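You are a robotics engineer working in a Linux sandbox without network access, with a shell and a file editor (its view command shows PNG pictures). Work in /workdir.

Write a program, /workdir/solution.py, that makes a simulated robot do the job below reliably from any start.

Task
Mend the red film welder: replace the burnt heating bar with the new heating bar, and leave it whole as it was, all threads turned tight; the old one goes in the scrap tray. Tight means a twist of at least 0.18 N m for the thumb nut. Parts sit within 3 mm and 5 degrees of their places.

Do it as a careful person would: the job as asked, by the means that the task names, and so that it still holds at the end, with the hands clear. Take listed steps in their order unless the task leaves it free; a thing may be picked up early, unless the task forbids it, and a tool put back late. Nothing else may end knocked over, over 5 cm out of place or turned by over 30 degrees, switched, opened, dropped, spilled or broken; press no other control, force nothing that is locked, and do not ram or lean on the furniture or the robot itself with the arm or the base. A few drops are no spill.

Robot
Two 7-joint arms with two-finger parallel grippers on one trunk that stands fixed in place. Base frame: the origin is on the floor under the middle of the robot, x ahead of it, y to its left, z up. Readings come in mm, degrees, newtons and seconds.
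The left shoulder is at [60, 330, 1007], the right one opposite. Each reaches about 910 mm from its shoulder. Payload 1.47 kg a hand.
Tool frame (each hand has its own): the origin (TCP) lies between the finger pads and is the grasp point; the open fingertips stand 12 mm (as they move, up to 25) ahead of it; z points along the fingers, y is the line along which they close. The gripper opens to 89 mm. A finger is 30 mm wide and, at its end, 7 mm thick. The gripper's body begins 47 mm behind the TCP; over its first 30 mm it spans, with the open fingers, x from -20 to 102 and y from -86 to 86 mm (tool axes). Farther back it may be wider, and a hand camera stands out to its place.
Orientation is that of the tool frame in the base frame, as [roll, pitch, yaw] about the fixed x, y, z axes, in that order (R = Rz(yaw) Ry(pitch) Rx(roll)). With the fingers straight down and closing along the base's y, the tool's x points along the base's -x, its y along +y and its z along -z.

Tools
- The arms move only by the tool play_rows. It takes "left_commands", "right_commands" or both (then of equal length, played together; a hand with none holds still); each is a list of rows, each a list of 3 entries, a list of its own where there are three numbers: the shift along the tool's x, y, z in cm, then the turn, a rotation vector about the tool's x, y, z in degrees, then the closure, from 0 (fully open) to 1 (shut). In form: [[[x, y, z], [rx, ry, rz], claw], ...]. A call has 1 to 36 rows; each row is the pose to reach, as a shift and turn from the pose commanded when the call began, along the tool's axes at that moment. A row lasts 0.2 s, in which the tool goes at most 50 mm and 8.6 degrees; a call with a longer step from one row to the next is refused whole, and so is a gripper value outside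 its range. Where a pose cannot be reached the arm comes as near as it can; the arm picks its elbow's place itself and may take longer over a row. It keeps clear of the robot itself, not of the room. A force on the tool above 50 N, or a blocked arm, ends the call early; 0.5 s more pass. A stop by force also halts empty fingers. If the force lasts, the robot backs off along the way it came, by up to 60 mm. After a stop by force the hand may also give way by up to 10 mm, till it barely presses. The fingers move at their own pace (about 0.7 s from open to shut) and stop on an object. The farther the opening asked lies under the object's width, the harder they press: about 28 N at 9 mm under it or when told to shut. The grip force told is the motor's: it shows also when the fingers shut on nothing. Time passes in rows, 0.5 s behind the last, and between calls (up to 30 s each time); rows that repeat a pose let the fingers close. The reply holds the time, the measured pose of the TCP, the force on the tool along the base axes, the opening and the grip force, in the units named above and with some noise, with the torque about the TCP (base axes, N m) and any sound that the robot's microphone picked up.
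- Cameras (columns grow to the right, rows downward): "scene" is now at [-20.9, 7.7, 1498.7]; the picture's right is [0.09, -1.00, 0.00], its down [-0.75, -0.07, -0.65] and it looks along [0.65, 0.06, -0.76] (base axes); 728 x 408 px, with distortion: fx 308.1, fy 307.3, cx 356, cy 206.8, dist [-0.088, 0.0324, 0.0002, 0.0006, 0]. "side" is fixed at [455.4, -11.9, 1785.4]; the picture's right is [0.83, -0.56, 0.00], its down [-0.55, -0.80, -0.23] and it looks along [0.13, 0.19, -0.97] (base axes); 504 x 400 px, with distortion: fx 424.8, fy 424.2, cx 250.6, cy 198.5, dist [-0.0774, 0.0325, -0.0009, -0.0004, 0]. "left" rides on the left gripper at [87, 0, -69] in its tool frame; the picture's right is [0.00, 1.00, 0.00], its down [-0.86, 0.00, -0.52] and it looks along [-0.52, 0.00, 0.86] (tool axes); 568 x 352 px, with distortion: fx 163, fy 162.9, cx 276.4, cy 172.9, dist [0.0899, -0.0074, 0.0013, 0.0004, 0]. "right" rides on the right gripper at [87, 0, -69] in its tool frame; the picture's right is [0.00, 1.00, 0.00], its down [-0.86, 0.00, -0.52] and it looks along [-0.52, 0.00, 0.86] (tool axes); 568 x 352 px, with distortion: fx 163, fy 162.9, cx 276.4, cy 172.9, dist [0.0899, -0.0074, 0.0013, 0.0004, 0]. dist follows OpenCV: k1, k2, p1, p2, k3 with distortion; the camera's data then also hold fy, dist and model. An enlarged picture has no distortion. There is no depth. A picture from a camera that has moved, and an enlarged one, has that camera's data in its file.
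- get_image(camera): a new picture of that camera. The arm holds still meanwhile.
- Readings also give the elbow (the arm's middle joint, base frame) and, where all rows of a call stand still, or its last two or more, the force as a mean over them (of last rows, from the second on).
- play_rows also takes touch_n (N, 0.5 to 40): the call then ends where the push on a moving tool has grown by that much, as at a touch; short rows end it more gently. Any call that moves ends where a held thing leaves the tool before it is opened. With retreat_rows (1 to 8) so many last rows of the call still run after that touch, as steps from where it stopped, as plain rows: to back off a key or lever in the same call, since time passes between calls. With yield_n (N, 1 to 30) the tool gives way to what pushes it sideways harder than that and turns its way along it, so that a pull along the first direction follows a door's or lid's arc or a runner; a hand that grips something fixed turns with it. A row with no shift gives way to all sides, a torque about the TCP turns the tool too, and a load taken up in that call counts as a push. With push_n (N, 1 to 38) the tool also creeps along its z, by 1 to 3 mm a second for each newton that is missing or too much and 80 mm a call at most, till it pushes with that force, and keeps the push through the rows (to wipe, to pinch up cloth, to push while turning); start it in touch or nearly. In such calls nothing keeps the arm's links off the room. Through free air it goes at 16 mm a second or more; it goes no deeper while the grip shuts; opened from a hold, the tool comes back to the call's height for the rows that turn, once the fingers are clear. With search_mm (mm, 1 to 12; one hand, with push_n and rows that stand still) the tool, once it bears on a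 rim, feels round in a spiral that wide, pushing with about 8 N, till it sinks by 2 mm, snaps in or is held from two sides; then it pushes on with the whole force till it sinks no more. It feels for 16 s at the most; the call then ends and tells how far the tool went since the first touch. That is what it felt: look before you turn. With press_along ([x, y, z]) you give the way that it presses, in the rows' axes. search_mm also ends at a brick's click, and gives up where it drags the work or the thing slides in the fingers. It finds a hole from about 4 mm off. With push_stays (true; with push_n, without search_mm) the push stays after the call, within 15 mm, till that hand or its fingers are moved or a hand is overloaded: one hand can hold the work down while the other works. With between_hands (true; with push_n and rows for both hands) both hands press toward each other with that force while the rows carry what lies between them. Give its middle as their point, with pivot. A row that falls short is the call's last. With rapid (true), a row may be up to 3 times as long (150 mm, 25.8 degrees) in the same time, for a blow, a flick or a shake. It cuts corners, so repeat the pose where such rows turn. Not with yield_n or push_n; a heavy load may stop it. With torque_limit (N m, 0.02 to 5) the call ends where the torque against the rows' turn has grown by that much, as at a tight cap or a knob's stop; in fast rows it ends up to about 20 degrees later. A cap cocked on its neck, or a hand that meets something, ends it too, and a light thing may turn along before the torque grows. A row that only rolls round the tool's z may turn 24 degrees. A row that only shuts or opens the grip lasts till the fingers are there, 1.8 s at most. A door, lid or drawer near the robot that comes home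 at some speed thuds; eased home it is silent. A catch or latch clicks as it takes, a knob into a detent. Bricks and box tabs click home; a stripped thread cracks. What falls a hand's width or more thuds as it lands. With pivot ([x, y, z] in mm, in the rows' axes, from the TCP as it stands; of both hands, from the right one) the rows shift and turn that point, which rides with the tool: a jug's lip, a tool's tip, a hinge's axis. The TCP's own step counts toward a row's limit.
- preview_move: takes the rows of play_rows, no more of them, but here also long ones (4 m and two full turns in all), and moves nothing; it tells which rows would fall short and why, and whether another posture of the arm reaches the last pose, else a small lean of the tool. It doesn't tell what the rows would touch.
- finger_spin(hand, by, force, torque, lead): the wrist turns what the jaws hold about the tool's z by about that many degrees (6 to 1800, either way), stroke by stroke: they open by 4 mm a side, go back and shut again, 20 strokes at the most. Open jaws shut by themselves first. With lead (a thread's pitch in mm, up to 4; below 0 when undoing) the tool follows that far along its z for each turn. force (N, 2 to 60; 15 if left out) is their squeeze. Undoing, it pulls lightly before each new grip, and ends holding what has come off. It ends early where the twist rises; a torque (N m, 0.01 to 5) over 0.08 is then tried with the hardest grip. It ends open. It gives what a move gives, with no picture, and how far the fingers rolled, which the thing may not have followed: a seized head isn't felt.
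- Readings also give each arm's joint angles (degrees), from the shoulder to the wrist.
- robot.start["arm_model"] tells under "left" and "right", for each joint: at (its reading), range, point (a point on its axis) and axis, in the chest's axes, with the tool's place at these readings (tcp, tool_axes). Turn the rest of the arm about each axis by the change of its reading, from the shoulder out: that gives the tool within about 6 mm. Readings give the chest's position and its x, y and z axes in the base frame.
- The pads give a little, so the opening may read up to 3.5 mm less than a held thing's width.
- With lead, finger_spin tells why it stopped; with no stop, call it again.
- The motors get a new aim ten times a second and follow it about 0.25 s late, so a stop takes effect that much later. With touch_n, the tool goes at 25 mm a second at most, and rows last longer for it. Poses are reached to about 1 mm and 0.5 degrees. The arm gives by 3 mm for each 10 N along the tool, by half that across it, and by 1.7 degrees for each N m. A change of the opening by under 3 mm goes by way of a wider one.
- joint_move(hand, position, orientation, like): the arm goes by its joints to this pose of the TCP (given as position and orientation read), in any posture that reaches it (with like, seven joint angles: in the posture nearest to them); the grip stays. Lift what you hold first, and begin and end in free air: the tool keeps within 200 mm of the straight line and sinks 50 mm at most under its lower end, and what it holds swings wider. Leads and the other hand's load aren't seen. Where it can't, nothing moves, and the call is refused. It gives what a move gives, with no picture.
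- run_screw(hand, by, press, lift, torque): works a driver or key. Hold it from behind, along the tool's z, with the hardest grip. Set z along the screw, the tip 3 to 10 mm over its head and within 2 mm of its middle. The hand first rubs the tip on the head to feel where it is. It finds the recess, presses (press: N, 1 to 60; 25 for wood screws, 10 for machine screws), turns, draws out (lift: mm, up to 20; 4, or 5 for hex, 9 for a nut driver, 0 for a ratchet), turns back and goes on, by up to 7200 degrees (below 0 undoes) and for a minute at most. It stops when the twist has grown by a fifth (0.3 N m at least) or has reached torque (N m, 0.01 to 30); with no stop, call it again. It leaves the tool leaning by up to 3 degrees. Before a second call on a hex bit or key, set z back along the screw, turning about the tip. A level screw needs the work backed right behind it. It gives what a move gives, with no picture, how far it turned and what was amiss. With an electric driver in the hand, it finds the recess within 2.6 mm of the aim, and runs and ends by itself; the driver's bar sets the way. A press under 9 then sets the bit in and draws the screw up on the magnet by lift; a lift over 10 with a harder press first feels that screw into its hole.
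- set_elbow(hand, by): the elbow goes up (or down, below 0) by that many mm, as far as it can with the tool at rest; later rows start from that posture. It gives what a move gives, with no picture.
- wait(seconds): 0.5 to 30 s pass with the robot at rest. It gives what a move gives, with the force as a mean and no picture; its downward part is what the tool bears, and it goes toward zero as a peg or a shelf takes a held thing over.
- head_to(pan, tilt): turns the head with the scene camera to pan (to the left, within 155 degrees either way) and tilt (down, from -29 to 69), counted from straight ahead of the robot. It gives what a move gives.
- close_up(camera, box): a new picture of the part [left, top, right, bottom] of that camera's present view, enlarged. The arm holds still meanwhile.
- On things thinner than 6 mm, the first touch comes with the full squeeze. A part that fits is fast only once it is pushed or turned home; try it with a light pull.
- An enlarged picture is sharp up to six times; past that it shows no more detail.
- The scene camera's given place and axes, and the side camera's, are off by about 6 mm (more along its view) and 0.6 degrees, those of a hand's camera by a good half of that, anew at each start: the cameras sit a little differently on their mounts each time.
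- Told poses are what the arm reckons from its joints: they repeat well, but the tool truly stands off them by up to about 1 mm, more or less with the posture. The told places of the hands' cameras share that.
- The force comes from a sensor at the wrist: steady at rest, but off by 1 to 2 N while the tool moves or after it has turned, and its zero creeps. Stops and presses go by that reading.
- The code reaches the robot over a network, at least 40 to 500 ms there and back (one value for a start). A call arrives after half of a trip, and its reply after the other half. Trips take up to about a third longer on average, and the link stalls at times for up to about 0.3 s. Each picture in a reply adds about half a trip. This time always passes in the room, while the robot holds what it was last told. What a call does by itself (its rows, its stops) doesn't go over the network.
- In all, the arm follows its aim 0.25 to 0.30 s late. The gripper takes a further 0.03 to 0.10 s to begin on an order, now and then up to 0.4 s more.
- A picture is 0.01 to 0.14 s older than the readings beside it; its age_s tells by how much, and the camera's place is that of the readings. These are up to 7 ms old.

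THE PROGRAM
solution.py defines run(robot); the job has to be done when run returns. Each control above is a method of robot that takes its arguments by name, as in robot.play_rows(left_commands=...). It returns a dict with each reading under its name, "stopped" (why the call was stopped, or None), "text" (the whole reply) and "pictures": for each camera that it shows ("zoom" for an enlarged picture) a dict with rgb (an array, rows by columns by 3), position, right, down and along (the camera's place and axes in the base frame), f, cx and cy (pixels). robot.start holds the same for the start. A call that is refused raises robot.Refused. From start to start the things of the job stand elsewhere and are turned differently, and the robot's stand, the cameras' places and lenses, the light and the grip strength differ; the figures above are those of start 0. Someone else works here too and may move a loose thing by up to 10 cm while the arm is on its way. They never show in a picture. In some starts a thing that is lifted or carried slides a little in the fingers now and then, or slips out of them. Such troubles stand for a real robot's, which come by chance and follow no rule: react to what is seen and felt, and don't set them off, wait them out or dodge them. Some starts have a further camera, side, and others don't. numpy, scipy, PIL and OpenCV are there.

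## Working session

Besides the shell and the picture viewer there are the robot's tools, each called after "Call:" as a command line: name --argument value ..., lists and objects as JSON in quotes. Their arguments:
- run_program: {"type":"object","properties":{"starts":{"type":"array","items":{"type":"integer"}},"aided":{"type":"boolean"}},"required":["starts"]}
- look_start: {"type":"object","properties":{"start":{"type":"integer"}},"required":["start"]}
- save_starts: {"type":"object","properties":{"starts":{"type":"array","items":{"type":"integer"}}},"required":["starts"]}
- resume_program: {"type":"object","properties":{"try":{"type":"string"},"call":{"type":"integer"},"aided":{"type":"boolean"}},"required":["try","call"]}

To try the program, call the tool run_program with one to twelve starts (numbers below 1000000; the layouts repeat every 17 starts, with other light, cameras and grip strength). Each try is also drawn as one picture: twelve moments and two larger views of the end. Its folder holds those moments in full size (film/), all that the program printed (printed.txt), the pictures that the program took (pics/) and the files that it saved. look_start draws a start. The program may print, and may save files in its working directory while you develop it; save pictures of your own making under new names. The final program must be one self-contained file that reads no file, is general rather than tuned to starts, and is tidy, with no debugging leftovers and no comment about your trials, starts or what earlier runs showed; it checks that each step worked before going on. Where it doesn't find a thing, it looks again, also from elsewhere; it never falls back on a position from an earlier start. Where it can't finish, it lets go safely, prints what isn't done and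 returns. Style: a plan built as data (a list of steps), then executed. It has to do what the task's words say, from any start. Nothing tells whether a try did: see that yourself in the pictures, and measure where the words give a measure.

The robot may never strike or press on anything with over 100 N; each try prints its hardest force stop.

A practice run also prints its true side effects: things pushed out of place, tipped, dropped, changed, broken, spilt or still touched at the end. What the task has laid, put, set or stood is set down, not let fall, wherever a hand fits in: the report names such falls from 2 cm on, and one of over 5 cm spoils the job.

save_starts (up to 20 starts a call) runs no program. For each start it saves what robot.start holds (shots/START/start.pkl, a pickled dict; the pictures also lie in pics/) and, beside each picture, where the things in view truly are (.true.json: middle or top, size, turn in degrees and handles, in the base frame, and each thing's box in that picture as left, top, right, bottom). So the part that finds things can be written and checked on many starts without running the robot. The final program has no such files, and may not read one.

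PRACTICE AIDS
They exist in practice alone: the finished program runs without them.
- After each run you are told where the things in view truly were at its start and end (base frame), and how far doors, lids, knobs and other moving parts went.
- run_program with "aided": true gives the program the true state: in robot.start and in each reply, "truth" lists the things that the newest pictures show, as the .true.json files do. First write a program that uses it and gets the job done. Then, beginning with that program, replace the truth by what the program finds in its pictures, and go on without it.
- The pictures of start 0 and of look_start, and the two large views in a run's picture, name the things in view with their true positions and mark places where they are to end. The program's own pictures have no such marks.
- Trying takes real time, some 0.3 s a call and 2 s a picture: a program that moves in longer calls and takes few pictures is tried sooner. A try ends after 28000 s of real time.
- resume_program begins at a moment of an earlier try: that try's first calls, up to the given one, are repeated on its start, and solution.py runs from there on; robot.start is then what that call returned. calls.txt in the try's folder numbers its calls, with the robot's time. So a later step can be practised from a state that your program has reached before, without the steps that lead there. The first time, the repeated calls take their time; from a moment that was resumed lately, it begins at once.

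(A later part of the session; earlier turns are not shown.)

```bash
cd /workdir && cat dev/p4_bench.py
```

```text
# ---------------------------------------------------------------- the bench, and where the hands can work on it

HOVER = 40.0
TRAVEL_HEIGHT = 866.0
NUT_GAP = 37.0
RELAY_COST, RELAY_SPOTS = 30.0, 16
HALF_GRIP, HANDOVER_RUN = 4.6, 50.0


@dataclass
class Carry:
    """A planned grasp with the place it leads to; in a relay that is a place from which the part is taken anew."""
    cost: float
    hand: Hand = None
    hold: Fit = None
    target: Fit = None
    relay: bool = False


@dataclass
class Handover:
    """The giver brings a part to a pose; the taker grips it from the opposite face."""
    cost: float
    giver: Hand = None
    give: Fit = None
    pose: np.ndarray = None
    taker: Hand = None
    take: Fit = None


@dataclass
class Nudge:
    """The shut fingers go to a pose and make a shift, by which some parts come to lie anew."""
    hand: Hand
    pose: np.ndarray
    shift: np.ndarray
    outcome: dict


@dataclass
class Strokes:
    """How a nut is turned: by which hand, with what lean, and between which headings."""
    cost: float
    hand: Hand
    lean: float
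    low: float
    high: float


class Bench:
    """What is known of the things on the bench."""

    def __init__(self):
        self.board = self.welder = self.tray = self.rails = None
        self.inner_nut = Part('thumb nut at the hinge', (28, 28, 14), NUT_MARK, (1, 0, -1), np.array([-HOLE_X, 0, 814]))
        self.outer_nut = Part('outer thumb nut', (28, 28, 14), NUT_MARK, (1, 0, -1), np.array([HOLE_X, 0, 814]))
        self.cover = Part('bar cover', (224, 26, 8), COVER_MARK, (-1, 0, 1), np.array([0, 0, 800]), 60.0)
        self.old_bar = Part('burnt heating bar', (214, 18, 8), BAR_MARK, (-1, 0, 0), np.array([0, 0, 792]))
        self.new_bar = Part('new heating bar', (214, 18, 8), BAR_MARK, (0, 0, 1), np.array([0, 0, 792]), 82.0, 'lost')
        self.nuts = [self.inner_nut, self.outer_nut]
        self.parts = self.nuts + [self.cover, self.old_bar, self.new_bar]
        self.kept, self.snags, self.nudges = {}, [], []

    def seat(self, part):
        """Where a part comes to rest on the studs; for a nut that is where the thread begins."""
        return Fit(self.welder.place(part.seat + UP * THREAD_TRAVEL * part.is_nut), self.welder.axes)

    def off_studs(self, part, fit):
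        """How far a part's holes are beside their studs."""
        studs = [hole.on(self.seat(part)).position for hole in part.holes]
        return max(min(flat_distance(hole.on(fit).position, stud) for stud in studs) for hole in part.holes)

    def put(self, part, fit):
        """Note where a part lies, now that no hand has it."""
        seat, flat = self.seat(part).position, level(fit.position, fit.yaw, self.floor_under(part, fit) + part.size[2])
        seated = self.off_studs(part, fit) < 3 and part.seat[2] - 3 < fit.position[2] < seat[2] + 3
        if seated and fit.tilt < 12 and not part.inverted:
            part.lies, part.askew = 'welder', False
            part.fit = level(seat, fit.yaw, np.clip(fit.position[2], part.seat[2], seat[2]))
            return
        part.lies, part.askew = 'bench', np.abs(part.box.on(fit).corners(0.8) - part.box.on(flat).corners(0.8)).max() > 2.5
        part.fit = fit if part.askew else flat

    def floor_at(self, part, places):
        """The height of the highest thing, other than a part itself, that lies under some places."""
        return max(box.top for box in self.solids(part)
                   if box.top < STUD_TOP and box.distance(FLAT * places + UP * box.centre[2]).min() < 5)

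    def floor_under(self, part, fit):
        return self.floor_at(part, part.balls(fit)[:, :3])

    def inside_board(self, places):
        return (BOARD.half[:2] - np.abs(self.board.local(places)[..., :2])).min(axis=-1)

    def is_aside(self, part):
        """Whether a part lies flat and free on the board or the rails."""
        if part.lies != 'bench' or part.askew or part.bottom > RAIL_TOP + 2:
            return False
        balls, boxes = part.balls(part.fit), [box for box in self.boxes(part) if box.top > part.bottom + 2]
        room = np.min([box.distance(balls[:, :3]) for box in boxes + [TRAY.on(self.tray)]], axis=0) - balls[:, 3]
        return room.min() > 8 and self.inside_board(balls[:, :3]).min() > 0

    def is_in_tray(self, part):
        corners = part.box.on(part.fit).corners()
        return part.lies == 'bench' and TRAY.on(self.tray).distance(corners).max() < 2

    def set_welder(self, welder):
        for part in self.parts:
            if part.lies == 'welder':
                part.fit = (part.fit.within(self.welder) if part.fit else Fit(part.seat, np.eye(3))).on(welder)
        self.welder = welder

    def stud_mark(self, nut):
        """What shows on top of a nut's stud, and where in the welder's frame."""
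        outward = bearing(nut.seat)
        if nut.lies == 'welder':
            return NUT_MARK, level(nut.seat, outward, nut.fit.position[2])
        on_bar = 'welder' in (self.old_bar.lies, self.new_bar.lies)
        mark = STUD_IN_COVER if self.cover.lies == 'welder' else STUD_IN_BAR if on_bar else STUD_IN_BED
        return mark, level(nut.seat, outward, STUD_TOP)

    def solids(self, *without):
        """All that stands and lies about, but for the studs."""
        boxes = [TABLE, SLAB.on(self.board)] + [box.on(self.welder) for box in [WELDER_BASE, WELDER_HINGE] + WELDER_LEVER]
        boxes += [box.on(self.tray) for box in TRAY_SHELL] + [box.on(self.rails) for box in RAILS if self.rails]
        return boxes + [part.box.on(part.fit) for part in self.parts if part not in without and part.lies in ('bench', 'welder')]

    def boxes(self, *without, stack=True):
        """What the hands must not run into. Snags are places where the fingers have met something unseen."""
        return self.solids(*without) + [box.on(self.welder) for box in STUDS + [STACK_WITH_NUTS] * stack] + self.snags

    def strain(self, hand, part, holds, fits, gap):
        """The poses for the holds with the part at the fits, and a cost for each: endless where it can't be used."""
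        poses = hand.poses_for(holds, fits)
        above, high = raised(poses, HOVER), poses.copy()
        high[:, 2] = np.maximum(above[:, 2], TRAVEL_HEIGHT)
        reach = np.minimum(hand.spare_reach(poses), hand.spare_reach(high))
        room, usable = np.zeros(len(poses)), (reach > 4) & (np.abs(poses[:, 4:]).max(axis=1) < 45)
        corners = hand.corners(poses[usable], gap)
        usable[usable] = np.min([box.distance(corners) for box in self.solids(part)], axis=(0, 2)) > -2.5
        under_tips = np.array([[hold.local(UP * TIP)[0], 0, -part.size[2]] for hold in holds])
        floors = np.round([fit.position[2] for fit in fits] + np.sum([fit.axes[2] for fit in fits] * under_tips, axis=1))
        for floor in set(floors[usable]):
            these = usable & (floors == floor)
            boxes = [box for box in self.boxes(part, stack=bool(floor < BED_TOP - 6)) if box.top > floor + 2]
            room[these] = np.min([hand.clearance(at[these], boxes, gap, NO_LOAD) for at in (poses, above, high)], axis=0)
        cost = np.maximum(0, 20 - reach) + 2 * np.maximum(0, 25 - room) + 0.2 * np.abs(poses[:, 4:]).sum(axis=1)
        cost += 0.03 * np.abs(poses[:, 3] - hand.azimuth(poses))
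        return poses, np.where(room > 4, cost, np.inf)

    def choose(self, hand, part, hold, options):
        """The cheapest of some options (fit, cost), as (cost, pose, fit)."""
        if not options:
            return np.inf, None, None
        fits, costs = zip(*[(Fit(fit.position, fit.axes @ turn), cost) for fit, cost in options for turn in part.turns])
        poses, strains = self.strain(hand, part, [hold], fits, part.size[1] + 12)
        best = np.argmin(strains + costs)
        return strains[best] + costs[best], poses[best], fits[best]

    def grasps(self, part, hands, source):
        """The ways to take a part from the source, as carries without a target, the cheapest first."""
        costs, holds = zip(*part.holds(source))
        grasps = []
        for hand in hands:
            strains = np.min([self.strain(hand, part, holds, [Fit(source.position, source.axes @ turn)], part.size[1] + 12)[1]
                              for turn in part.turns], axis=0)
            grasps += [Carry(cost + 15 * (not hand.calibrated), hand, hold)
                       for cost, hold in zip(strains + costs, holds) if np.isfinite(cost)]
        return sorted(grasps, key=lambda grasp: grasp.cost)

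    def seat_options(self, part):
        """A part goes back with its ends as they lie; turned end for end only where it must."""
        seat = self.seat(part)
        return [(seat, 0.0), (seat.moved([0, 0, 0, 0, 0, 180]), 150.0)]

    def tray_options(self, part):
        """Places in the tray. With the hand rolled, its lower finger meets the floor before the bar does."""
        tops = {roll: TRAY_FLOOR + part.size[2] + 0.36 * abs(roll) for roll in range(-32, 33, 8)}
        return [(part.rolled(level(self.tray.place([x, y, 0]), self.tray.yaw + turn, top), roll),
                 0.5 * abs(x) + 0.5 * abs(y) + abs(roll))
                for turn in (0, 180) for x in (0, -7, 7) for y in (0, -9, 9, -18, 18) for roll, top in tops.items()]

    def free_options(self, part, hands, count=100):
        """Free places on the board or across the rails that all these hands may reach, the best first."""
        along = self.welder.yaw + wrap(self.board.yaw - self.welder.yaw, 180)
        step = 20 if part.is_nut else 15
        grid = self.board.place([(x, y, BOARD_TOP) for x in range(-420, 421, step) for y in range(-150, 151, step)])
        layers = [(grid, yaw) for yaw in ([along] if part.is_nut else along + np.arange(-90, 90, 15))]
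        if self.rails and not part.is_nut:
            grid = self.rails.place([(x, y, RAIL_TOP) for x in range(-70, 71, 10) for y in range(-40, 41, 10)])
            layers.append((grid, along + wrap(self.rails.yaw + 90 - along, 180)))
        boxes = self.boxes(part) + [TRAY.on(self.tray)]
        kept = [other.box.on(fit) for other, fit in self.kept.items() if part in self.parts[:3] and other is not part]
        options = []
        for grid, yaw in layers:
            balls = part.balls(level((0, 0), yaw, part.size[2]))
            spots = grid[:, None] + balls[:, :3]
            near = [self.inside_board(spots) + 5] + [box.distance(spots) for box in boxes if box.top > grid[0, 2] + 1]
            room = (np.min(near, axis=0) - balls[:, 3]).min(axis=1)
            far = np.max([np.linalg.norm((grid - hand.shoulder)[:, :2], axis=1) for hand in hands], axis=0)
            cost = (0.08 * np.linalg.norm((grid - self.welder.position)[:, :2], axis=1) + 2 * np.maximum(0, 40 - room)
                    + 0.7 * np.maximum(0, far - 670) + 0.2 * abs(yaw - along))
            cost += 0.8 * np.maximum(0, 110 - UNDER_ARM.on(self.welder).distance(grid))
            if grid[0, 2] > BOARD_TOP:
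                cost += np.maximum(0, np.abs(self.rails.local(grid)[:, :2]) - [50, 20]) @ [1.5, 2.0]
            for box in kept:
                cost += 6 * np.maximum(0, 35 - (box.distance(spots) - balls[:, 3]).min(axis=1))
            options += [(cost[k], grid[k], yaw) for k in np.flatnonzero((room > 12) & (far < 820))]
        options.sort(key=lambda option: option[0])
        return [(level(place, yaw + turn, place[2] + part.size[2]), cost + 0.3 * turn)
                for cost, place, yaw in options[:count] for turn in ((0,) if part.is_nut else (0, 180))]

    def parking_options(self, part, hands):
        return [option for hand in hands for option in self.free_options(part, [hand], 250 if part.is_nut else 80)]

    def plan_carry(self, part, grasps, targets, limit=np.inf):
        """The cheapest way, below a limit, to take a part with one of the grasps to one of the targets."""
        best, least = Carry(limit), min((cost for _, cost in targets), default=np.inf)
        for grasp in grasps:
            if grasp.cost + least >= best.cost:
                break
            cost, _, target = self.choose(grasp.hand, part, grasp.hold, targets)
            if grasp.cost + cost < best.cost:
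                best = Carry(grasp.cost + cost, grasp.hand, grasp.hold, target)
        return best

    def plan_fetch(self, part, hands, targets):
        """The first carry of a part toward a target.

        Where that is easier, the part is first set down between the hands and then taken anew.
        """
        grasps = self.grasps(part, hands, part.fit)
        best = self.plan_carry(part, grasps, targets)
        if not grasps or best.cost < RELAY_COST + 30:
            return best
        spots = self.free_options(part, hands, 30) + [spot for hand in hands for spot in self.free_options(part, [hand], 3)]
        for spot, cost in sorted(spots, key=lambda option: option[1])[:RELAY_SPOTS]:
            first = self.plan_carry(part, grasps, [(spot, cost + RELAY_COST)], best.cost)
            if first.hand:
                second = self.plan_carry(part, self.grasps(part, hands, spot), targets, best.cost - first.cost)
                if second.hand:
                    best = Carry(first.cost + second.cost, first.hand, first.hold, spot, relay=True)
        return best

    def keep_room(self, hands):
        """Keep places for the long parts that are still to be moved, so that others are not laid there."""
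        self.kept = {}
        for bar, targets in ((self.new_bar, self.seat_options), (self.old_bar, self.tray_options)):
            carry = self.plan_fetch(bar, hands, targets(bar))
            if carry.relay:
                self.kept[bar] = carry.target
        cover = self.cover
        carry = self.plan_carry(cover, self.grasps(cover, hands, cover.fit), self.parking_options(cover, hands))
        if carry.hand:
            self.kept[cover] = carry.target

    def plan_strokes(self, nut, hands):
        """The best way to turn a nut on its stud."""
        plans = []
        for hand, lean in itertools.product(hands, (0, 8, 14, 20, 26, 32, 38)):
            place = self.welder.place(nut.seat)
            headings = hand.azimuth(place) + np.arange(-135, 136, 5)
            fits = [level(place, heading - 15, place[2]) for heading in headings]
            poses, strains = self.strain(hand, nut, [nut.hold(15, 0, lean)], fits, NUT_GAP)
            runs, count = ndimage.label(np.isfinite(strains) & (hand.spare_reach(raised(poses, 6)) > 12))
            for run in (headings[runs == k + 1] for k in range(count)):
                if np.ptp(run) >= 90:
                    cost = 7000 / (np.ptp(run) - 30) + 40 * (lean > 0) + 2 * lean + 45 * (not hand.calibrated)
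                    plans.append(Strokes(cost, hand, lean, run[0], run[-1]))
        if not plans:
            raise Trouble(f'no hand can turn the {nut.name}')
        return min(plans, key=lambda plan: plan.cost)

    def outcome(self, part, shift):
        """Where a shift leaves a part and the loose ones that it pushes along; None if a fixed thing bars it."""
        loose = [other for other in self.parts if other.lies == 'bench']
        fixed = self.solids(*loose) + [stud.on(self.welder) for stud in STUDS]

        def overlap(mover, by, box):
            """The share of its way that a part would spend in a box."""
            balls = mover.balls(mover.fit)
            gaps = (box.distance(balls[:, :3] + np.linspace(0, 1, 12)[:, None, None] * by) - balls[:, 3]).min(axis=1)
            return np.mean(gaps < min(gaps[0], 0) - 2) * (box.top > mover.bottom + 2)

        def shifted(mover, by):
            fit = Fit(mover.fit.position + by, mover.fit.axes)
            floor = self.floor_under(mover, fit)
            falls = mover.is_on_edge or floor < self.floor_under(mover, mover.fit) - 2
            return level(mover.middle + by, fit.yaw, floor + mover.size[2]) if falls else fit

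        shares = {other: 1.0 if other is part else overlap(part, shift, other.box.on(other.fit)) for other in loose}
        shifts = {mover: min(share + 0.15, 1) * shift for mover, share in shares.items() if share}
        if any(overlap(mover, by, box) for mover, by in shifts.items() for box in fixed):
            return None
        return {mover: shifted(mover, by) for mover, by in shifts.items()}

    def hardship(self, part, hands, outcome):
        """How hard it would be to grip a part after a nudge. While there is no grasp, room and reach count."""
        before = {mover: mover.fit for mover in outcome}
        for mover, fit in outcome.items():
            mover.fit = fit
        grasps, balls, middle = self.grasps(part, hands, part.fit), part.balls(part.fit), part.middle
        room = min((box.distance(balls[:, :3]) - balls[:, 3]).min() for box in self.boxes(part) if box.top > part.bottom + 2)
        far = min(flat_distance(hand.shoulder, middle) for hand in hands)
        for mover, fit in before.items():
            mover.fit = fit
        return min([200 + max(0, 40 - room) + 0.3 * max(0, far - 650)] + [grasp.cost for grasp in grasps])

    def slides(self, part, hands):
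        """The shifts, with their outcomes, that leave a part supported; first those after which it is easy to grip.

        A part that stands on edge is best tipped over onto its underside.
        """
        tipping = FLAT * part.fit.axes[:, 2] * (1 if part.inverted else -1) * part.is_on_edge
        rated = []
        for angle, length in itertools.product(part.fit.yaw + np.arange(0, 360, 30), (22,) if part.is_on_edge else (22, 45, 75)):
            shift = length * unit(angle)
            outcome = self.outcome(part, shift)
            if outcome and self.floor_at(part, part.middle + shift) > self.floor_at(part, part.middle) - 20:
                off_board = sum(max(0, 25 - self.inside_board(fit.position)) for fit in outcome.values())
                in_vain = sum(flat_distance(place, part.middle) < 10 and abs(wrap(bearing(by) - angle)) < 50
                              for place, by in self.nudges)
                rated.append((self.hardship(part, hands, outcome) + 5 * off_board + 200 * in_vain + 25 * len(outcome)
                              + 0.2 * length - 300 * abs(tipping @ unit(angle)) - 60 * tipping @ unit(angle), shift, outcome))
        return [(shift, outcome) for _, shift, outcome in sorted(rated, key=lambda entry: entry[0])]

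    def plan_nudge(self, part, hands):
        """The fingertips drag a part by its top. One that stands on edge they push from beside, just below its top."""
        slope, along = math.radians(part.fit.tilt), part.fit.axes[:, 0]
        top = part.middle + UP * ((part.size[1] * math.sin(slope) + part.size[2] * math.cos(slope)) / 2 - 5 * part.is_on_edge)
        costs, ways = map(np.array, zip(*[
            (abs(aside) + abs(tip) + lean, pose_with([tip, 0, TIP], top + aside * along, part.fit.yaw + turn, lean))
            for aside in ((0,) if part.is_nut else (0, -40, 40, -80, 80)) for turn in range(0, 360, 30)
            for tip, lean in ((0, 0),) + ((-11, 0), (11, 0), (-14, 25)) * (not part.is_on_edge)]))
        boxes = [box for box in self.boxes(part, stack=False) if box.top > top[2] - 1]
        for (shift, outcome), hand in itertools.product(self.slides(part, hands), hands):
            run_up = 1.2 * shift * part.is_on_edge
            poses = pose_from(ways[:, :3] - run_up, axes_of(ways), hand.azimuth(ways))
            shift, total = shift + run_up, costs + 0.03 * np.abs(poses[:, 3] - hand.azimuth(poses))
            for change in (UP * HOVER, 0 * shift, shift / 2, shift, shift + UP * HOVER):
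                at = poses + np.append(change, np.zeros(3))
                room = hand.clearance(at, boxes, 0.0, NO_LOAD)
                total = np.where((room > 3) & (hand.spare_reach(at) > 6), total + np.maximum(0, 12 - room), np.inf)
            if np.isfinite(total.min()):
                return Nudge(hand, poses[total.argmin()], shift, outcome)
        raise Trouble(f'the {part.name} is out of reach')

    def plan_handover(self, part, hands):
        """How to take an inverted part and pass it on, the hands level and tip to tip, so that it is turned over."""
        if part.is_nut:
            gives = [part.hold(15, 0, 0, COLLAR_HEIGHT + HALF_GRIP)]
            takes = [part.hold(turn, 0, 0, HALF_GRIP) for turn in (75, 255)]
        else:
            gives = [part.hold(0, -20, 0), part.hold(180, 20, 0)]
            takes = [part.hold(0, 20, 0), part.hold(180, -20, 0)]
        places = [spot.position for spot, _ in self.free_options(part, hands, 400)[::23]]
        boxes, best = self.boxes(part), Handover(np.inf)
        for (giver, taker), give, take in itertools.product(itertools.permutations(hands), gives, takes):
            to_take = np.array([pose_with([0, 0, TIP], FLAT * place + UP * height, heading, lean, -90.0 * taker.side)
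                                for place in places for height in (880, 930) for heading in (0, -25, 25)
                                for lean in ((-45, 45) if part.is_nut else (0,))])
            to_give = giver.poses_for([give], [part.flipped(take.on(frame_of(pose))) for pose in to_take])
            costs = self.choose(giver, part, give, [(part.fit, 0.0)])[0] + 0.3 * to_take[:, 2] + 0.2 * np.abs(to_take[:, 3])
            for hand, poses, load in ((giver, to_give, part.balls(give)), (taker, to_take, NO_LOAD)):
                for at in (poses, backed(poses, HANDOVER_RUN), upright_behind(poses)):
                    room = np.minimum(hand.clearance(at, boxes, 60.0, load), hand.spare_reach(at))
                    costs = np.where((room > 15) & (np.abs(at[:, 3]) < 60), costs + np.maximum(0, 50 - room), np.inf)
            costs += 0.1 * np.abs(to_take[:, 1])
            if costs.min() < best.cost:
                best = Handover(costs.min(), giver, give, to_give[costs.argmin()], taker, take)
        return best

    def viewpoint(self, hand, points, wish, gap, room=12.0):
        """A pose near the wished one from which the hand's camera sees the points; off the lever, with a load over the board."""
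        shifts = (0, -20, 20, -40, 40, -70, 70, -110, 110, -160, 160)
        changes = np.array(list(itertools.product(shifts, shifts, (0, 25, 60, 110), (0, -20, 20, -45, 45), (0, 15))), float)
        costs = np.linalg.norm(changes * [1, 1, 1.3, 1.2, 2.5], axis=1)
        poses = wish + np.column_stack([changes[:, :3] @ yaw_matrix(wish[3]).T, changes[:, 3:], np.zeros(len(changes))])
        if hand.held:
            costs += 4 * np.maximum(0, 30 - self.inside_board(poses[:, :3]))
        boxes, lever = self.boxes(), [box.on(self.welder) for box in WELDER_LEVER]
        for batch in np.array_split(np.argsort(costs, kind='stable'), 12):
            batch = batch[(hand.spare_reach(poses[batch]) > 5) & hand.sees(poses[batch], points, gap)]
            if len(batch):
                batch = batch[hand.clearance(poses[batch], boxes, gap) > room]
            if len(batch):
                return poses[batch[np.argmin(costs[batch] + 4 * np.maximum(0, 30 - hand.clearance(poses[batch], lever, gap)))]]
        raise NoView(f'the {hand.name} hand cannot get a view')
```

```bash
cd /workdir && sed -n 1,400p dev/p5_job.py
```

```text
# ---------------------------------------------------------------- the work

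SURE = 0.6
ATTEMPTS = 6
THREAD_TURN = THREAD_TRAVEL * 360 / PITCH
SNUG_TWIST, TIGHT_TWIST, AIMED_TWIST, HARDEST_TWIST = 0.16, 0.18, 0.26, 0.55
HEAD_TURNS = [(0, 0), (25, 0), (-25, 0), (0, -12), (55, 0), (-55, 0), (100, 0), (-100, 0)]
CALIBRATION_LOOKS = [(-110, (0, 0, 55)), (-60, (85, 50, 75)), (0, (0, 0, 55)), (0, (60, -70, 120)),
                     (60, (90, -30, 65)), (110, (0, 0, 55))]


def found(fit):
    return fit.support > SURE and fit.seen > 0.7


class Job:
    """The steps of the repair and the skills they are made of."""

    def __init__(self, robot):
        self.robot, self.bench = robot, Bench()
        self.hands = [Hand(robot, 'left'), Hand(robot, 'right')]
        self.scene_welder, self.empty_places = None, []

    # Moving.

    def check_move(self, hand, stopped=None):
        part = hand.held
        if part and hand.gap < part.size[1] - 6:
            part.fit, part.lies, hand.held = hand.hold.on(hand.frame), 'lost', None
            raise Trouble(f'the {part.name} slipped out of the fingers')
        if stopped:
            raise Trouble(f'the {hand.name} hand was stopped: {stopped}')

    def shift(self, hand, *waypoints, **options):
        """A move that nothing should stop."""
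        self.check_move(hand, hand.move(*waypoints, **options))

    def feel(self, hand, pose, step, force=3.0):
        """A move that ends at a touch. Tells whether there was one."""
        stopped = hand.move(pose, step=step, touch_n=force)
        self.check_move(hand)
        return bool(stopped)

    def go(self, hand, pose, gap=None):
        """Through free air to a pose, with the other hand out of the way."""
        for other in self.hands:
            if other is not hand:
                self.park(other)
        self.travel(hand, pose, gap)

    def park(self, hand):
        if flat_distance(hand.aim, hand.rest) > 30:
            self.travel(hand, hand.rest, None)
            hand.unwind()

    def travel(self, hand, pose, gap):
        gap = hand.opening if gap is None or hand.held else gap
        way = hand.route(pose, self.bench.boxes(), TRAVEL_HEIGHT, max(gap, hand.gap))
        pace = dict(step=32.0) if hand.held else dict(step=65.0, turn=16.0, rapid=True)
        self.check_move(hand, hand.glide(*way, gap=gap, **pace))
        if pose is not hand.rest and np.abs(hand.pose - pose).max() > 10:
            self.park(hand)
            raise Trouble(f'the {hand.name} arm falls short')

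    def go_to_see(self, hand, points, wish, gap):
        gap = hand.gap if hand.held else gap
        self.go(hand, self.bench.viewpoint(hand, points, wish, gap, 10 if hand.calibrated else 18), gap)

    def hands_for(self, place):
        """The hands, the nearer one first."""
        return sorted(self.hands, key=lambda hand: flat_distance(hand.shoulder, place) + 60 * (not hand.calibrated))

    # Finding things from afar.

    def draw_back(self):
        """Bring both hands in toward the robot, clear of the bench and of the head camera's view."""
        for hand in self.hands:
            near = at_height(hand.aim, max(hand.aim[2], hand.rest[2]))
            near[0] = min(near[0], hand.rest[0])
            self.shift(hand, near, hand.rest, gap=FULL_GAP, step=65.0, turn=16.0, rapid=True)
            hand.unwind()

    def scene_picture(self):
        return View(self.robot.get_image(camera='scene')['pictures']['scene'])

    def scene_close_up(self, whole, points):
        return View(self.robot.close_up(camera='scene', box=whole.box_round(points))['pictures']['zoom'])

    def find_furniture(self):
        """Find welder, board and tray with the head camera, turning it until they are seen. Returns the picture."""
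        bench, (pan, tilt) = self.bench, self.hands[0].reply['head pan, tilt']
        for aside, down in HEAD_TURNS:
            if aside or down:
                self.robot.head_to(pan=float(np.clip(pan + aside, -150, 150)), tilt=tilt + down)
            whole = self.scene_picture()
            welder = find_welder(whole, whole.position + unit(bearing(whole.axes[:, 2])) * 700, 650)
            if welder.support < 0.45 or welder.seen < 0.9:
                continue
            around = block(1000, 460, BOARD_TOP, 900).on(find_board(whole, welder.position))
            view = self.scene_close_up(whole, around.corners())
            welder, board = find_welder(view, welder.position, 60, welder.yaw), find_board(view, welder.position)
            tray = find_tray(view, board.position, 450)
            if min(welder.support, board.support, tray.support) > 0.45:
                bench.set_welder(welder)
                bench.board, bench.tray, self.scene_welder = board, tray, welder
                return view
        raise Trouble('welder, board and tray are not all to be seen')

    def leave_out_known(self, view, part, places=('bench', 'welder')):
        """Hide the welder's arm and the parts in these places that could be taken for this one."""
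        view.hide(WELDER_ARM.on(self.bench.welder).corners())
        for other in self.bench.parts:
            if other is not part and other.lies in places and other.is_nut == part.is_nut:
                view.hide(other.box.on(other.fit).corners())
        return view

    def scene_guesses(self, part, floor):
        """Places where the head camera sees something like the part, the best first."""
        bench, top, whole = self.bench, floor + part.size[2], self.scene_picture()
        view = self.leave_out_known(self.scene_close_up(whole, BOARD.on(bench.board).corners()), part)
        view.keep(BOARD.on(bench.board).corners(0.98) + UP * (top - BOARD_TOP))
        view.hide(TRAY.on(bench.tray).corners(1.05))
        view.hide(WELDER_BASE.on(bench.welder).corners())
        fits = []
        for rough in search_part(view, part, bench.board.position, 440, top)[:2]:
            close = self.scene_close_up(whole, block(380, 380, floor, top).on(level(rough.position, 0)).corners())
            fits += search_part(self.leave_out_known(close, part), part, rough.position, 70, top)[:1]
        return sorted(fits, key=lambda fit: -fit.support)

    # Finding things closely, with a hand's camera.

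    @staticmethod
    def sight(hand, mark, guess, within):
        edges = guess.place(mark.edges(guess.local(hand.eye.on(hand.frame).position)).points)
        view = hand.look(np.vstack([edges + (within + 2) * unit(angle) for angle in range(0, 360, 90)]))
        return view, mark.find(view, guess, within)

    def look_from_above(self, hand, points, height=190.0, beyond=0.0):
        place = points.mean(axis=0)
        wish, gap = pose_with([65 - beyond, 0, height], place, hand.azimuth(place)), hand.gap if hand.held else FULL_GAP
        self.go(hand, self.bench.viewpoint(hand, points, wish, gap, 35), gap)
        return hand.look()

    def sight_welder(self, hand, nuts, guess, within, freedom):
        """Take the welder's place from close-ups of these nuts' studs. Tells whether they showed and agreed."""
        bench, sightings, fits = self.bench, [], []
        for mark, at in map(bench.stud_mark, nuts):
            view, fit = self.sight(hand, mark, at.on(guess), within)
            if not found(fit):
                return False
            sightings, fits = sightings + [(at.position, view, fit.position)], fits + [fit]
        welder, miss = fit_sightings(sightings, guess, freedom)
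        if miss > 0.8:
            return False
        bench.set_welder(level(welder.position, welder.yaw))
        for nut, fit in zip(nuts, fits):
            if nut.lies == 'welder':
                nut.fit = Fit(nut.fit.position, fit.axes)
        return True

    def refind_welder(self, hand):
        """Find the welder from high above. Its colour only gives hints: a place counts where both studs show."""
        known = self.bench.welder
        for height, beyond in ((150, 20), (200, 70), (230, -30)):
            view = self.look_from_above(hand, known.place([(x, 0, BED_TOP) for x in (-130, 119)]), height, beyond)
            hint = find_welder(view, known.position, 150, known.yaw)
            for guess in [known] + [hint.moved([along, 0, 0, 0, 0, 0]) for along in (0, 40, -40, 80)]:
                if self.sight_welder(hand, self.bench.nuts, guess, 25, np.array([20, 20, 3, 0, 0, 5])):
                    return
        raise Trouble('the welder is not where it was')

    def locate_welder(self, hand, nuts, wish):
        """Find the welder closely, by the tops of these nuts' studs, from about the wished pose."""
        bench = self.bench
        freedom = np.array([20, 20, 1, 0, 0, 5] if len(nuts) > 1 else [20, 20, 0, 0, 0, 0])
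        for within in (5, 14, 14):
            before = bench.welder
            rims = [mark.rim(at.on(before).position, 5) for mark, at in map(bench.stud_mark, nuts)]
            self.go_to_see(hand, np.vstack(rims), wish, 60.0)
            if self.sight_welder(hand, nuts, before, within, freedom):
                return
            if within > 5:
                self.refind_welder(hand)
                wish = np.append(bench.welder.place(before.local(wish[:3])), wish[3:])
        raise Trouble('the studs cannot be made out')

    def measure_lying(self, hand, part, within):
        """A part's place from close-ups of its holes, or None."""
        sights = [self.sight(hand, part.mark, hole.on(part.fit), within) for hole in part.holes]
        if not all(found(fit) for _, fit in sights):
            return None
        if part.is_nut:
            return sights[0][1]
        sightings = [(hole.position, view, seen.position) for hole, (view, seen) in zip(part.holes, sights)]
        rough = fit_sightings(sightings, part.fit, np.array([15, 15, 0.3, 0, 0, 10]))[0]
        fit = fit_outline([view for view, _ in sights], part.outline, rough, np.array([2, 2, 0.3, 0, 0, 2]), (0.8, 0.5))
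        return fit if fit.support > SURE else None

    def measure_held(self, hand):
        """See how the part now lies in the fingers. It slides down most easily, and one picture shows depth poorly."""
        part = hand.held
        views = [hand.look(block(60, 50, -10, 0).on(hole.on(hand.hold.on(hand.frame))).corners(), at_load=True)
                 for hole in part.holes]
        guess = hand.hold.on(hand.frame)
        spread = np.array([2, 2, 3, 3, 3, 10] if part.is_nut else [4, 0.3, 2.5, 8, 2.5, 0.2])
        steps = np.random.default_rng(0).normal(size=(2000, 6)) * spread
        rough = search_poses(views, part.wire, *stirred(guess.position, guess.axes, steps))
        seen = best_of(polish(views, part.wire, fit) for fit in rough)
        sightings = [(hole.position, view, hole.on(seen).position) for hole, view in zip(part.holes, views)
                     if view.shows(view.project(hole.on(seen).position[None]))[0]]
        if seen.support > SURE and sightings:
            leaning = Rotation.align_vectors(seen.axes[:, 2], guess.axes[:, 2])[0]
            if leaning.magnitude() > math.radians(6 if part.is_nut else 2):
                guess = Fit(guess.position, leaning.as_matrix() @ guess.axes)
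            freedom = np.array([0.8, 0.8, 3, 0, 0, 0] if part.is_nut else [0.8, 0.8, 3, 0, 2, 0.5])
            hand.hold = fit_sightings(sightings, guess, freedom)[0].within(hand.frame)

    def measure_in_space(self, hand, part, guess):
        """From three sides: the place of a part that may lie at any height and tilt, or None."""
        bench, views = self.bench, []
        around = block(part.size[0] + 60, part.size[1] + 50, -20, 20).on(guess)
        for spot in ([20, -60, 105], [85, 0, 105], [20, 60, 105]):
            self.go_to_see(hand, part.rims(guess, 12), pose_with(spot, guess.position, hand.azimuth(guess.position)), FULL_GAP)
            views.append(self.leave_out_known(hand.look(around.corners()), part, ('bench',)))
        below = part.balls(guess)[:, :3] * FLAT
        solids = [box for box in bench.solids(part) if box.distance(below + UP * box.top).min() < 50]
        floors = [box.top for box in solids if TABLE_TOP < box.top < STUD_TOP] + [bench.floor_under(part, guess)] * 3
        return find_fallen(views, part, guess, solids, floors + [STUD_TOP] * (bench.off_studs(part, guess) < 30))

    def measure_anew(self, hand, part, guess):
        """Note how a part lies about a place. Tells whether it is there."""
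        fit = self.measure_in_space(hand, part, guess)
        if fit:
            part.inverted = fit.tilt > 90
            fit = part.flipped(fit) if part.inverted else fit
            self.bench.put(part, fit.moved([0, 0, 0, 0, 0, 180 * (abs(wrap(fit.yaw - part.fit.yaw)) > 90)]))
        return bool(fit)

    def guesses(self, part):
        """Places where a part may be: near its last place or below it, then anywhere on the board."""
        bench, last = self.bench, part.fit
        below = level(last.position, last.yaw, bench.floor_under(part, last) + part.size[2])
        board = [bench.board.place([x, 0, 0]) for x in (-330, -110, 110, 330)]
        if bench.off_studs(part, below) < 10:
            yield below
        for place in [last.position] + sorted(board, key=lambda place: flat_distance(place, last.position)):
            view = self.look_from_above(self.hands_for(place)[0], (FLAT * place + UP * TRAY_RIM)[None], 200, 30)
            self.leave_out_known(view, part)
            fits = [fit for floor in (BOARD_TOP + 2, TRAY_RIM, BED_TOP + 6)
                    for fit in search_part(view, part, place, 200, floor + part.size[2]) if fit.support > 0.3]
            fresh = (fit for fit in sorted(fits, key=lambda fit: -fit.support) if not self.was_empty(fit))
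            yield from (level(fit.position, fit.yaw, fit.position[2]) for fit in itertools.islice(fresh, 3))
            if place is last.position and not self.was_empty(below):
                yield below

    def was_empty(self, guess):
        return any(flat_distance(guess.position, other.position) < 12 and abs(wrap(guess.yaw - other.yaw, 180)) < 30
                   for other in self.empty_places[-40:])

    def refind(self, part):
        part.lies = 'lost'
        for guess in self.guesses(part):
            for hand in self.hands_for(guess.position):
                with contextlib.suppress(NoView):
                    if self.measure_anew(hand, part, guess):
                        return self.empty_places.clear()
                    break
            self.empty_places.append(guess)
        raise Trouble(f'the {part.name} is not to be seen')

    def whereabouts(self, part):
        if part.lies == 'lost':
            self.refind(part)
        return part.lies

    def locate_part(self, hand, part, wish, within=12):
        """Find a loose part from about the wished pose. Tells whether it lies where it was thought to."""
        if part.is_plain:
            self.go_to_see(hand, part.rims(part.fit, within - 9), wish, 60.0)
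            fit = self.measure_lying(hand, part, within)
            if fit:
                part.fit = fit
                return True
        elif self.measure_anew(hand, part, part.fit):
            return True
        self.refind(part)
        return False

    def calibrate(self, hand, part):
        """Learn how a hand's camera sits, by looking from all round at the welder's studs or at a flat part's holes."""
        bench = self.bench
        if not part.is_plain:
            part = min((other for other in bench.parts if other.is_plain and other.lies in ('bench', 'welder')),
                       key=lambda other: flat_distance(other.fit.position, hand.shoulder))
        if part.lies == 'welder':
            self.refind_welder(hand)
            marks, frame = [bench.stud_mark(nut) for nut in bench.nuts], bench.welder
        else:
            wish = pose_with([45, 0, 90], part.fit.position, hand.azimuth(part.fit.position))
            if not self.locate_part(hand, part, wish, 20):
                return
            marks, frame = [(part.mark, hole) for hole in part.holes], part.fit
        main, at = min(marks, key=lambda pair: flat_distance(pair[1].on(frame).position, hand.shoulder))
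        sightings, misses = [], []
        for turn, spot in sorted(CALIBRATION_LOOKS, key=lambda look: look[0] * hand.side):
            place = at.on(frame).position
            self.go_to_see(hand, main.rim(place, 8), pose_with(spot, place, hand.azimuth(place) + turn), 70.0)
            for mark, hole in marks:
                if hand.sees(hand.pose[None], mark.rim(hole.on(frame).position, 3), hand.gap)[0]:
                    view, fit = self.sight(hand, mark, hole.on(frame), 8 if len(sightings) > 4 else 20)
                    sightings += [(hole.position, view, fit.position)] * found(fit)
            if sightings:
                hand.camera_fix, frame, misses = solve_camera(sightings, frame)
        good = sum(miss < 0.5 for miss in misses)
        if good < 5 or good < len(misses) - 2:
            hand.camera_fix = np.zeros(6)
            raise Trouble(f'the pictures of the {hand.name} camera do not agree')
        hand.calibrated = True
        if part.lies == 'welder':
            self.correct_survey(frame)
        else:
            part.fit = frame

    def correct_survey(self, welder):
        """The head camera is off by about the same for all that it saw."""
        bench, seen = self.bench, self.scene_welder
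        bench.set_welder(welder)
        if seen and flat_distance(welder.position, seen.position) < 40:
            for fit in filter(None, (bench.board, bench.tray, bench.rails, bench.new_bar.fit)):
                fit.position = fit.position + FLAT * (welder.position - seen.position)
        self.scene_welder = None

    # Taking and setting down.

    def take(self, hand, part, pose, gap):
        """Go down round a part and shut the fingers on it."""
        self.go(hand, raised(pose, HOVER), gap)
        if self.feel(hand, pose, 5, 6.0) and hand.pose[2] > pose[2] + 2:
            if part.lies == 'bench':
                self.bench.snags += [block(20, 4, TIP, TIP + 15, y=side * (gap / 2 + 4)).on(hand.frame) for side in (-1, 1)]
            self.shift(hand, raised(pose, HOVER))
            raise Trouble(f'the fingers met something beside the {part.name}')
        hand.settle(at_height(pose, max(pose[2], hand.aim[2])), 0.9)
        hand.set_gap(0)
        if abs(hand.gap - part.size[1] + 1) > 3.5:
            hand.set_gap(gap)
            self.shift(hand, raised(pose, HOVER))
            raise Trouble(f'the fingers did not get the {part.name}')

    def pick(self, hand, part, hold):
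        """Lift a part. Tells False where the grasp has to be planned anew."""
        bench = self.bench
        if not hand.calibrated:
            self.calibrate(hand, part)
            return False
        wish = raised(bench.choose(hand, part, hold, [(part.fit, 0.0)])[1], HOVER)
        if part.lies == 'welder':
            self.locate_welder(hand, bench.nuts, wish)
        elif not self.locate_part(hand, part, wish) or part.lies == 'welder':
            return False
        cost, pose, _ = bench.choose(hand, part, hold, [(part.fit, 0.0)])
        if not np.isfinite(cost):
            return False
        self.take(hand, part, pose, part.size[1] + 16)
        self.lift(hand, part, hold)
        return True

    def lift(self, hand, part, hold):
        hand.held, hand.hold, part.lies = part, hold, 'hand'
        self.bench.snags, self.bench.nudges = [], []
        top = raised(hand.aim, HOVER)
        self.shift(hand, raised(top, -8), step=4)
        self.shift(hand, top)

    def lower(self, hand, pose):
        """Lower a held part to about the pose, until it bears. Tells how far above the pose that was."""
        if not self.feel(hand, raised(pose, 4), 5, 5.0) and not self.feel(hand, raised(pose, -3), 0.8):
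            self.feel(hand, raised(pose, -14), 1.2)
        return hand.pose[2] - pose[2]

    def release(self, hand, fit):
        """Let go of the held part, which stays at the fit."""
        part, hand.held = hand.held, None
        self.bench.put(part, fit)
        hand.set_gap(part.size[1] + 12)
        self.shift(hand, raised(hand.aim, HOVER), step=15)

    def place_for(self, hand, options):
        """The pose and the place for the held part. Where fingertips stand out below it, they set down first."""
        for rise in (0, 4, 8):
            cost, pose, target = self.bench.choose(hand, hand.held, hand.hold,
                                                   [(Fit(fit.position + UP * rise, fit.axes), cost) for fit, cost in options])
            if np.isfinite(cost):
                return pose, target
        raise Trouble(f'there is nowhere to set the {hand.held.name} down')

    def set_down(self, hand, options):
        """Set the held part down at the best of some places."""
```

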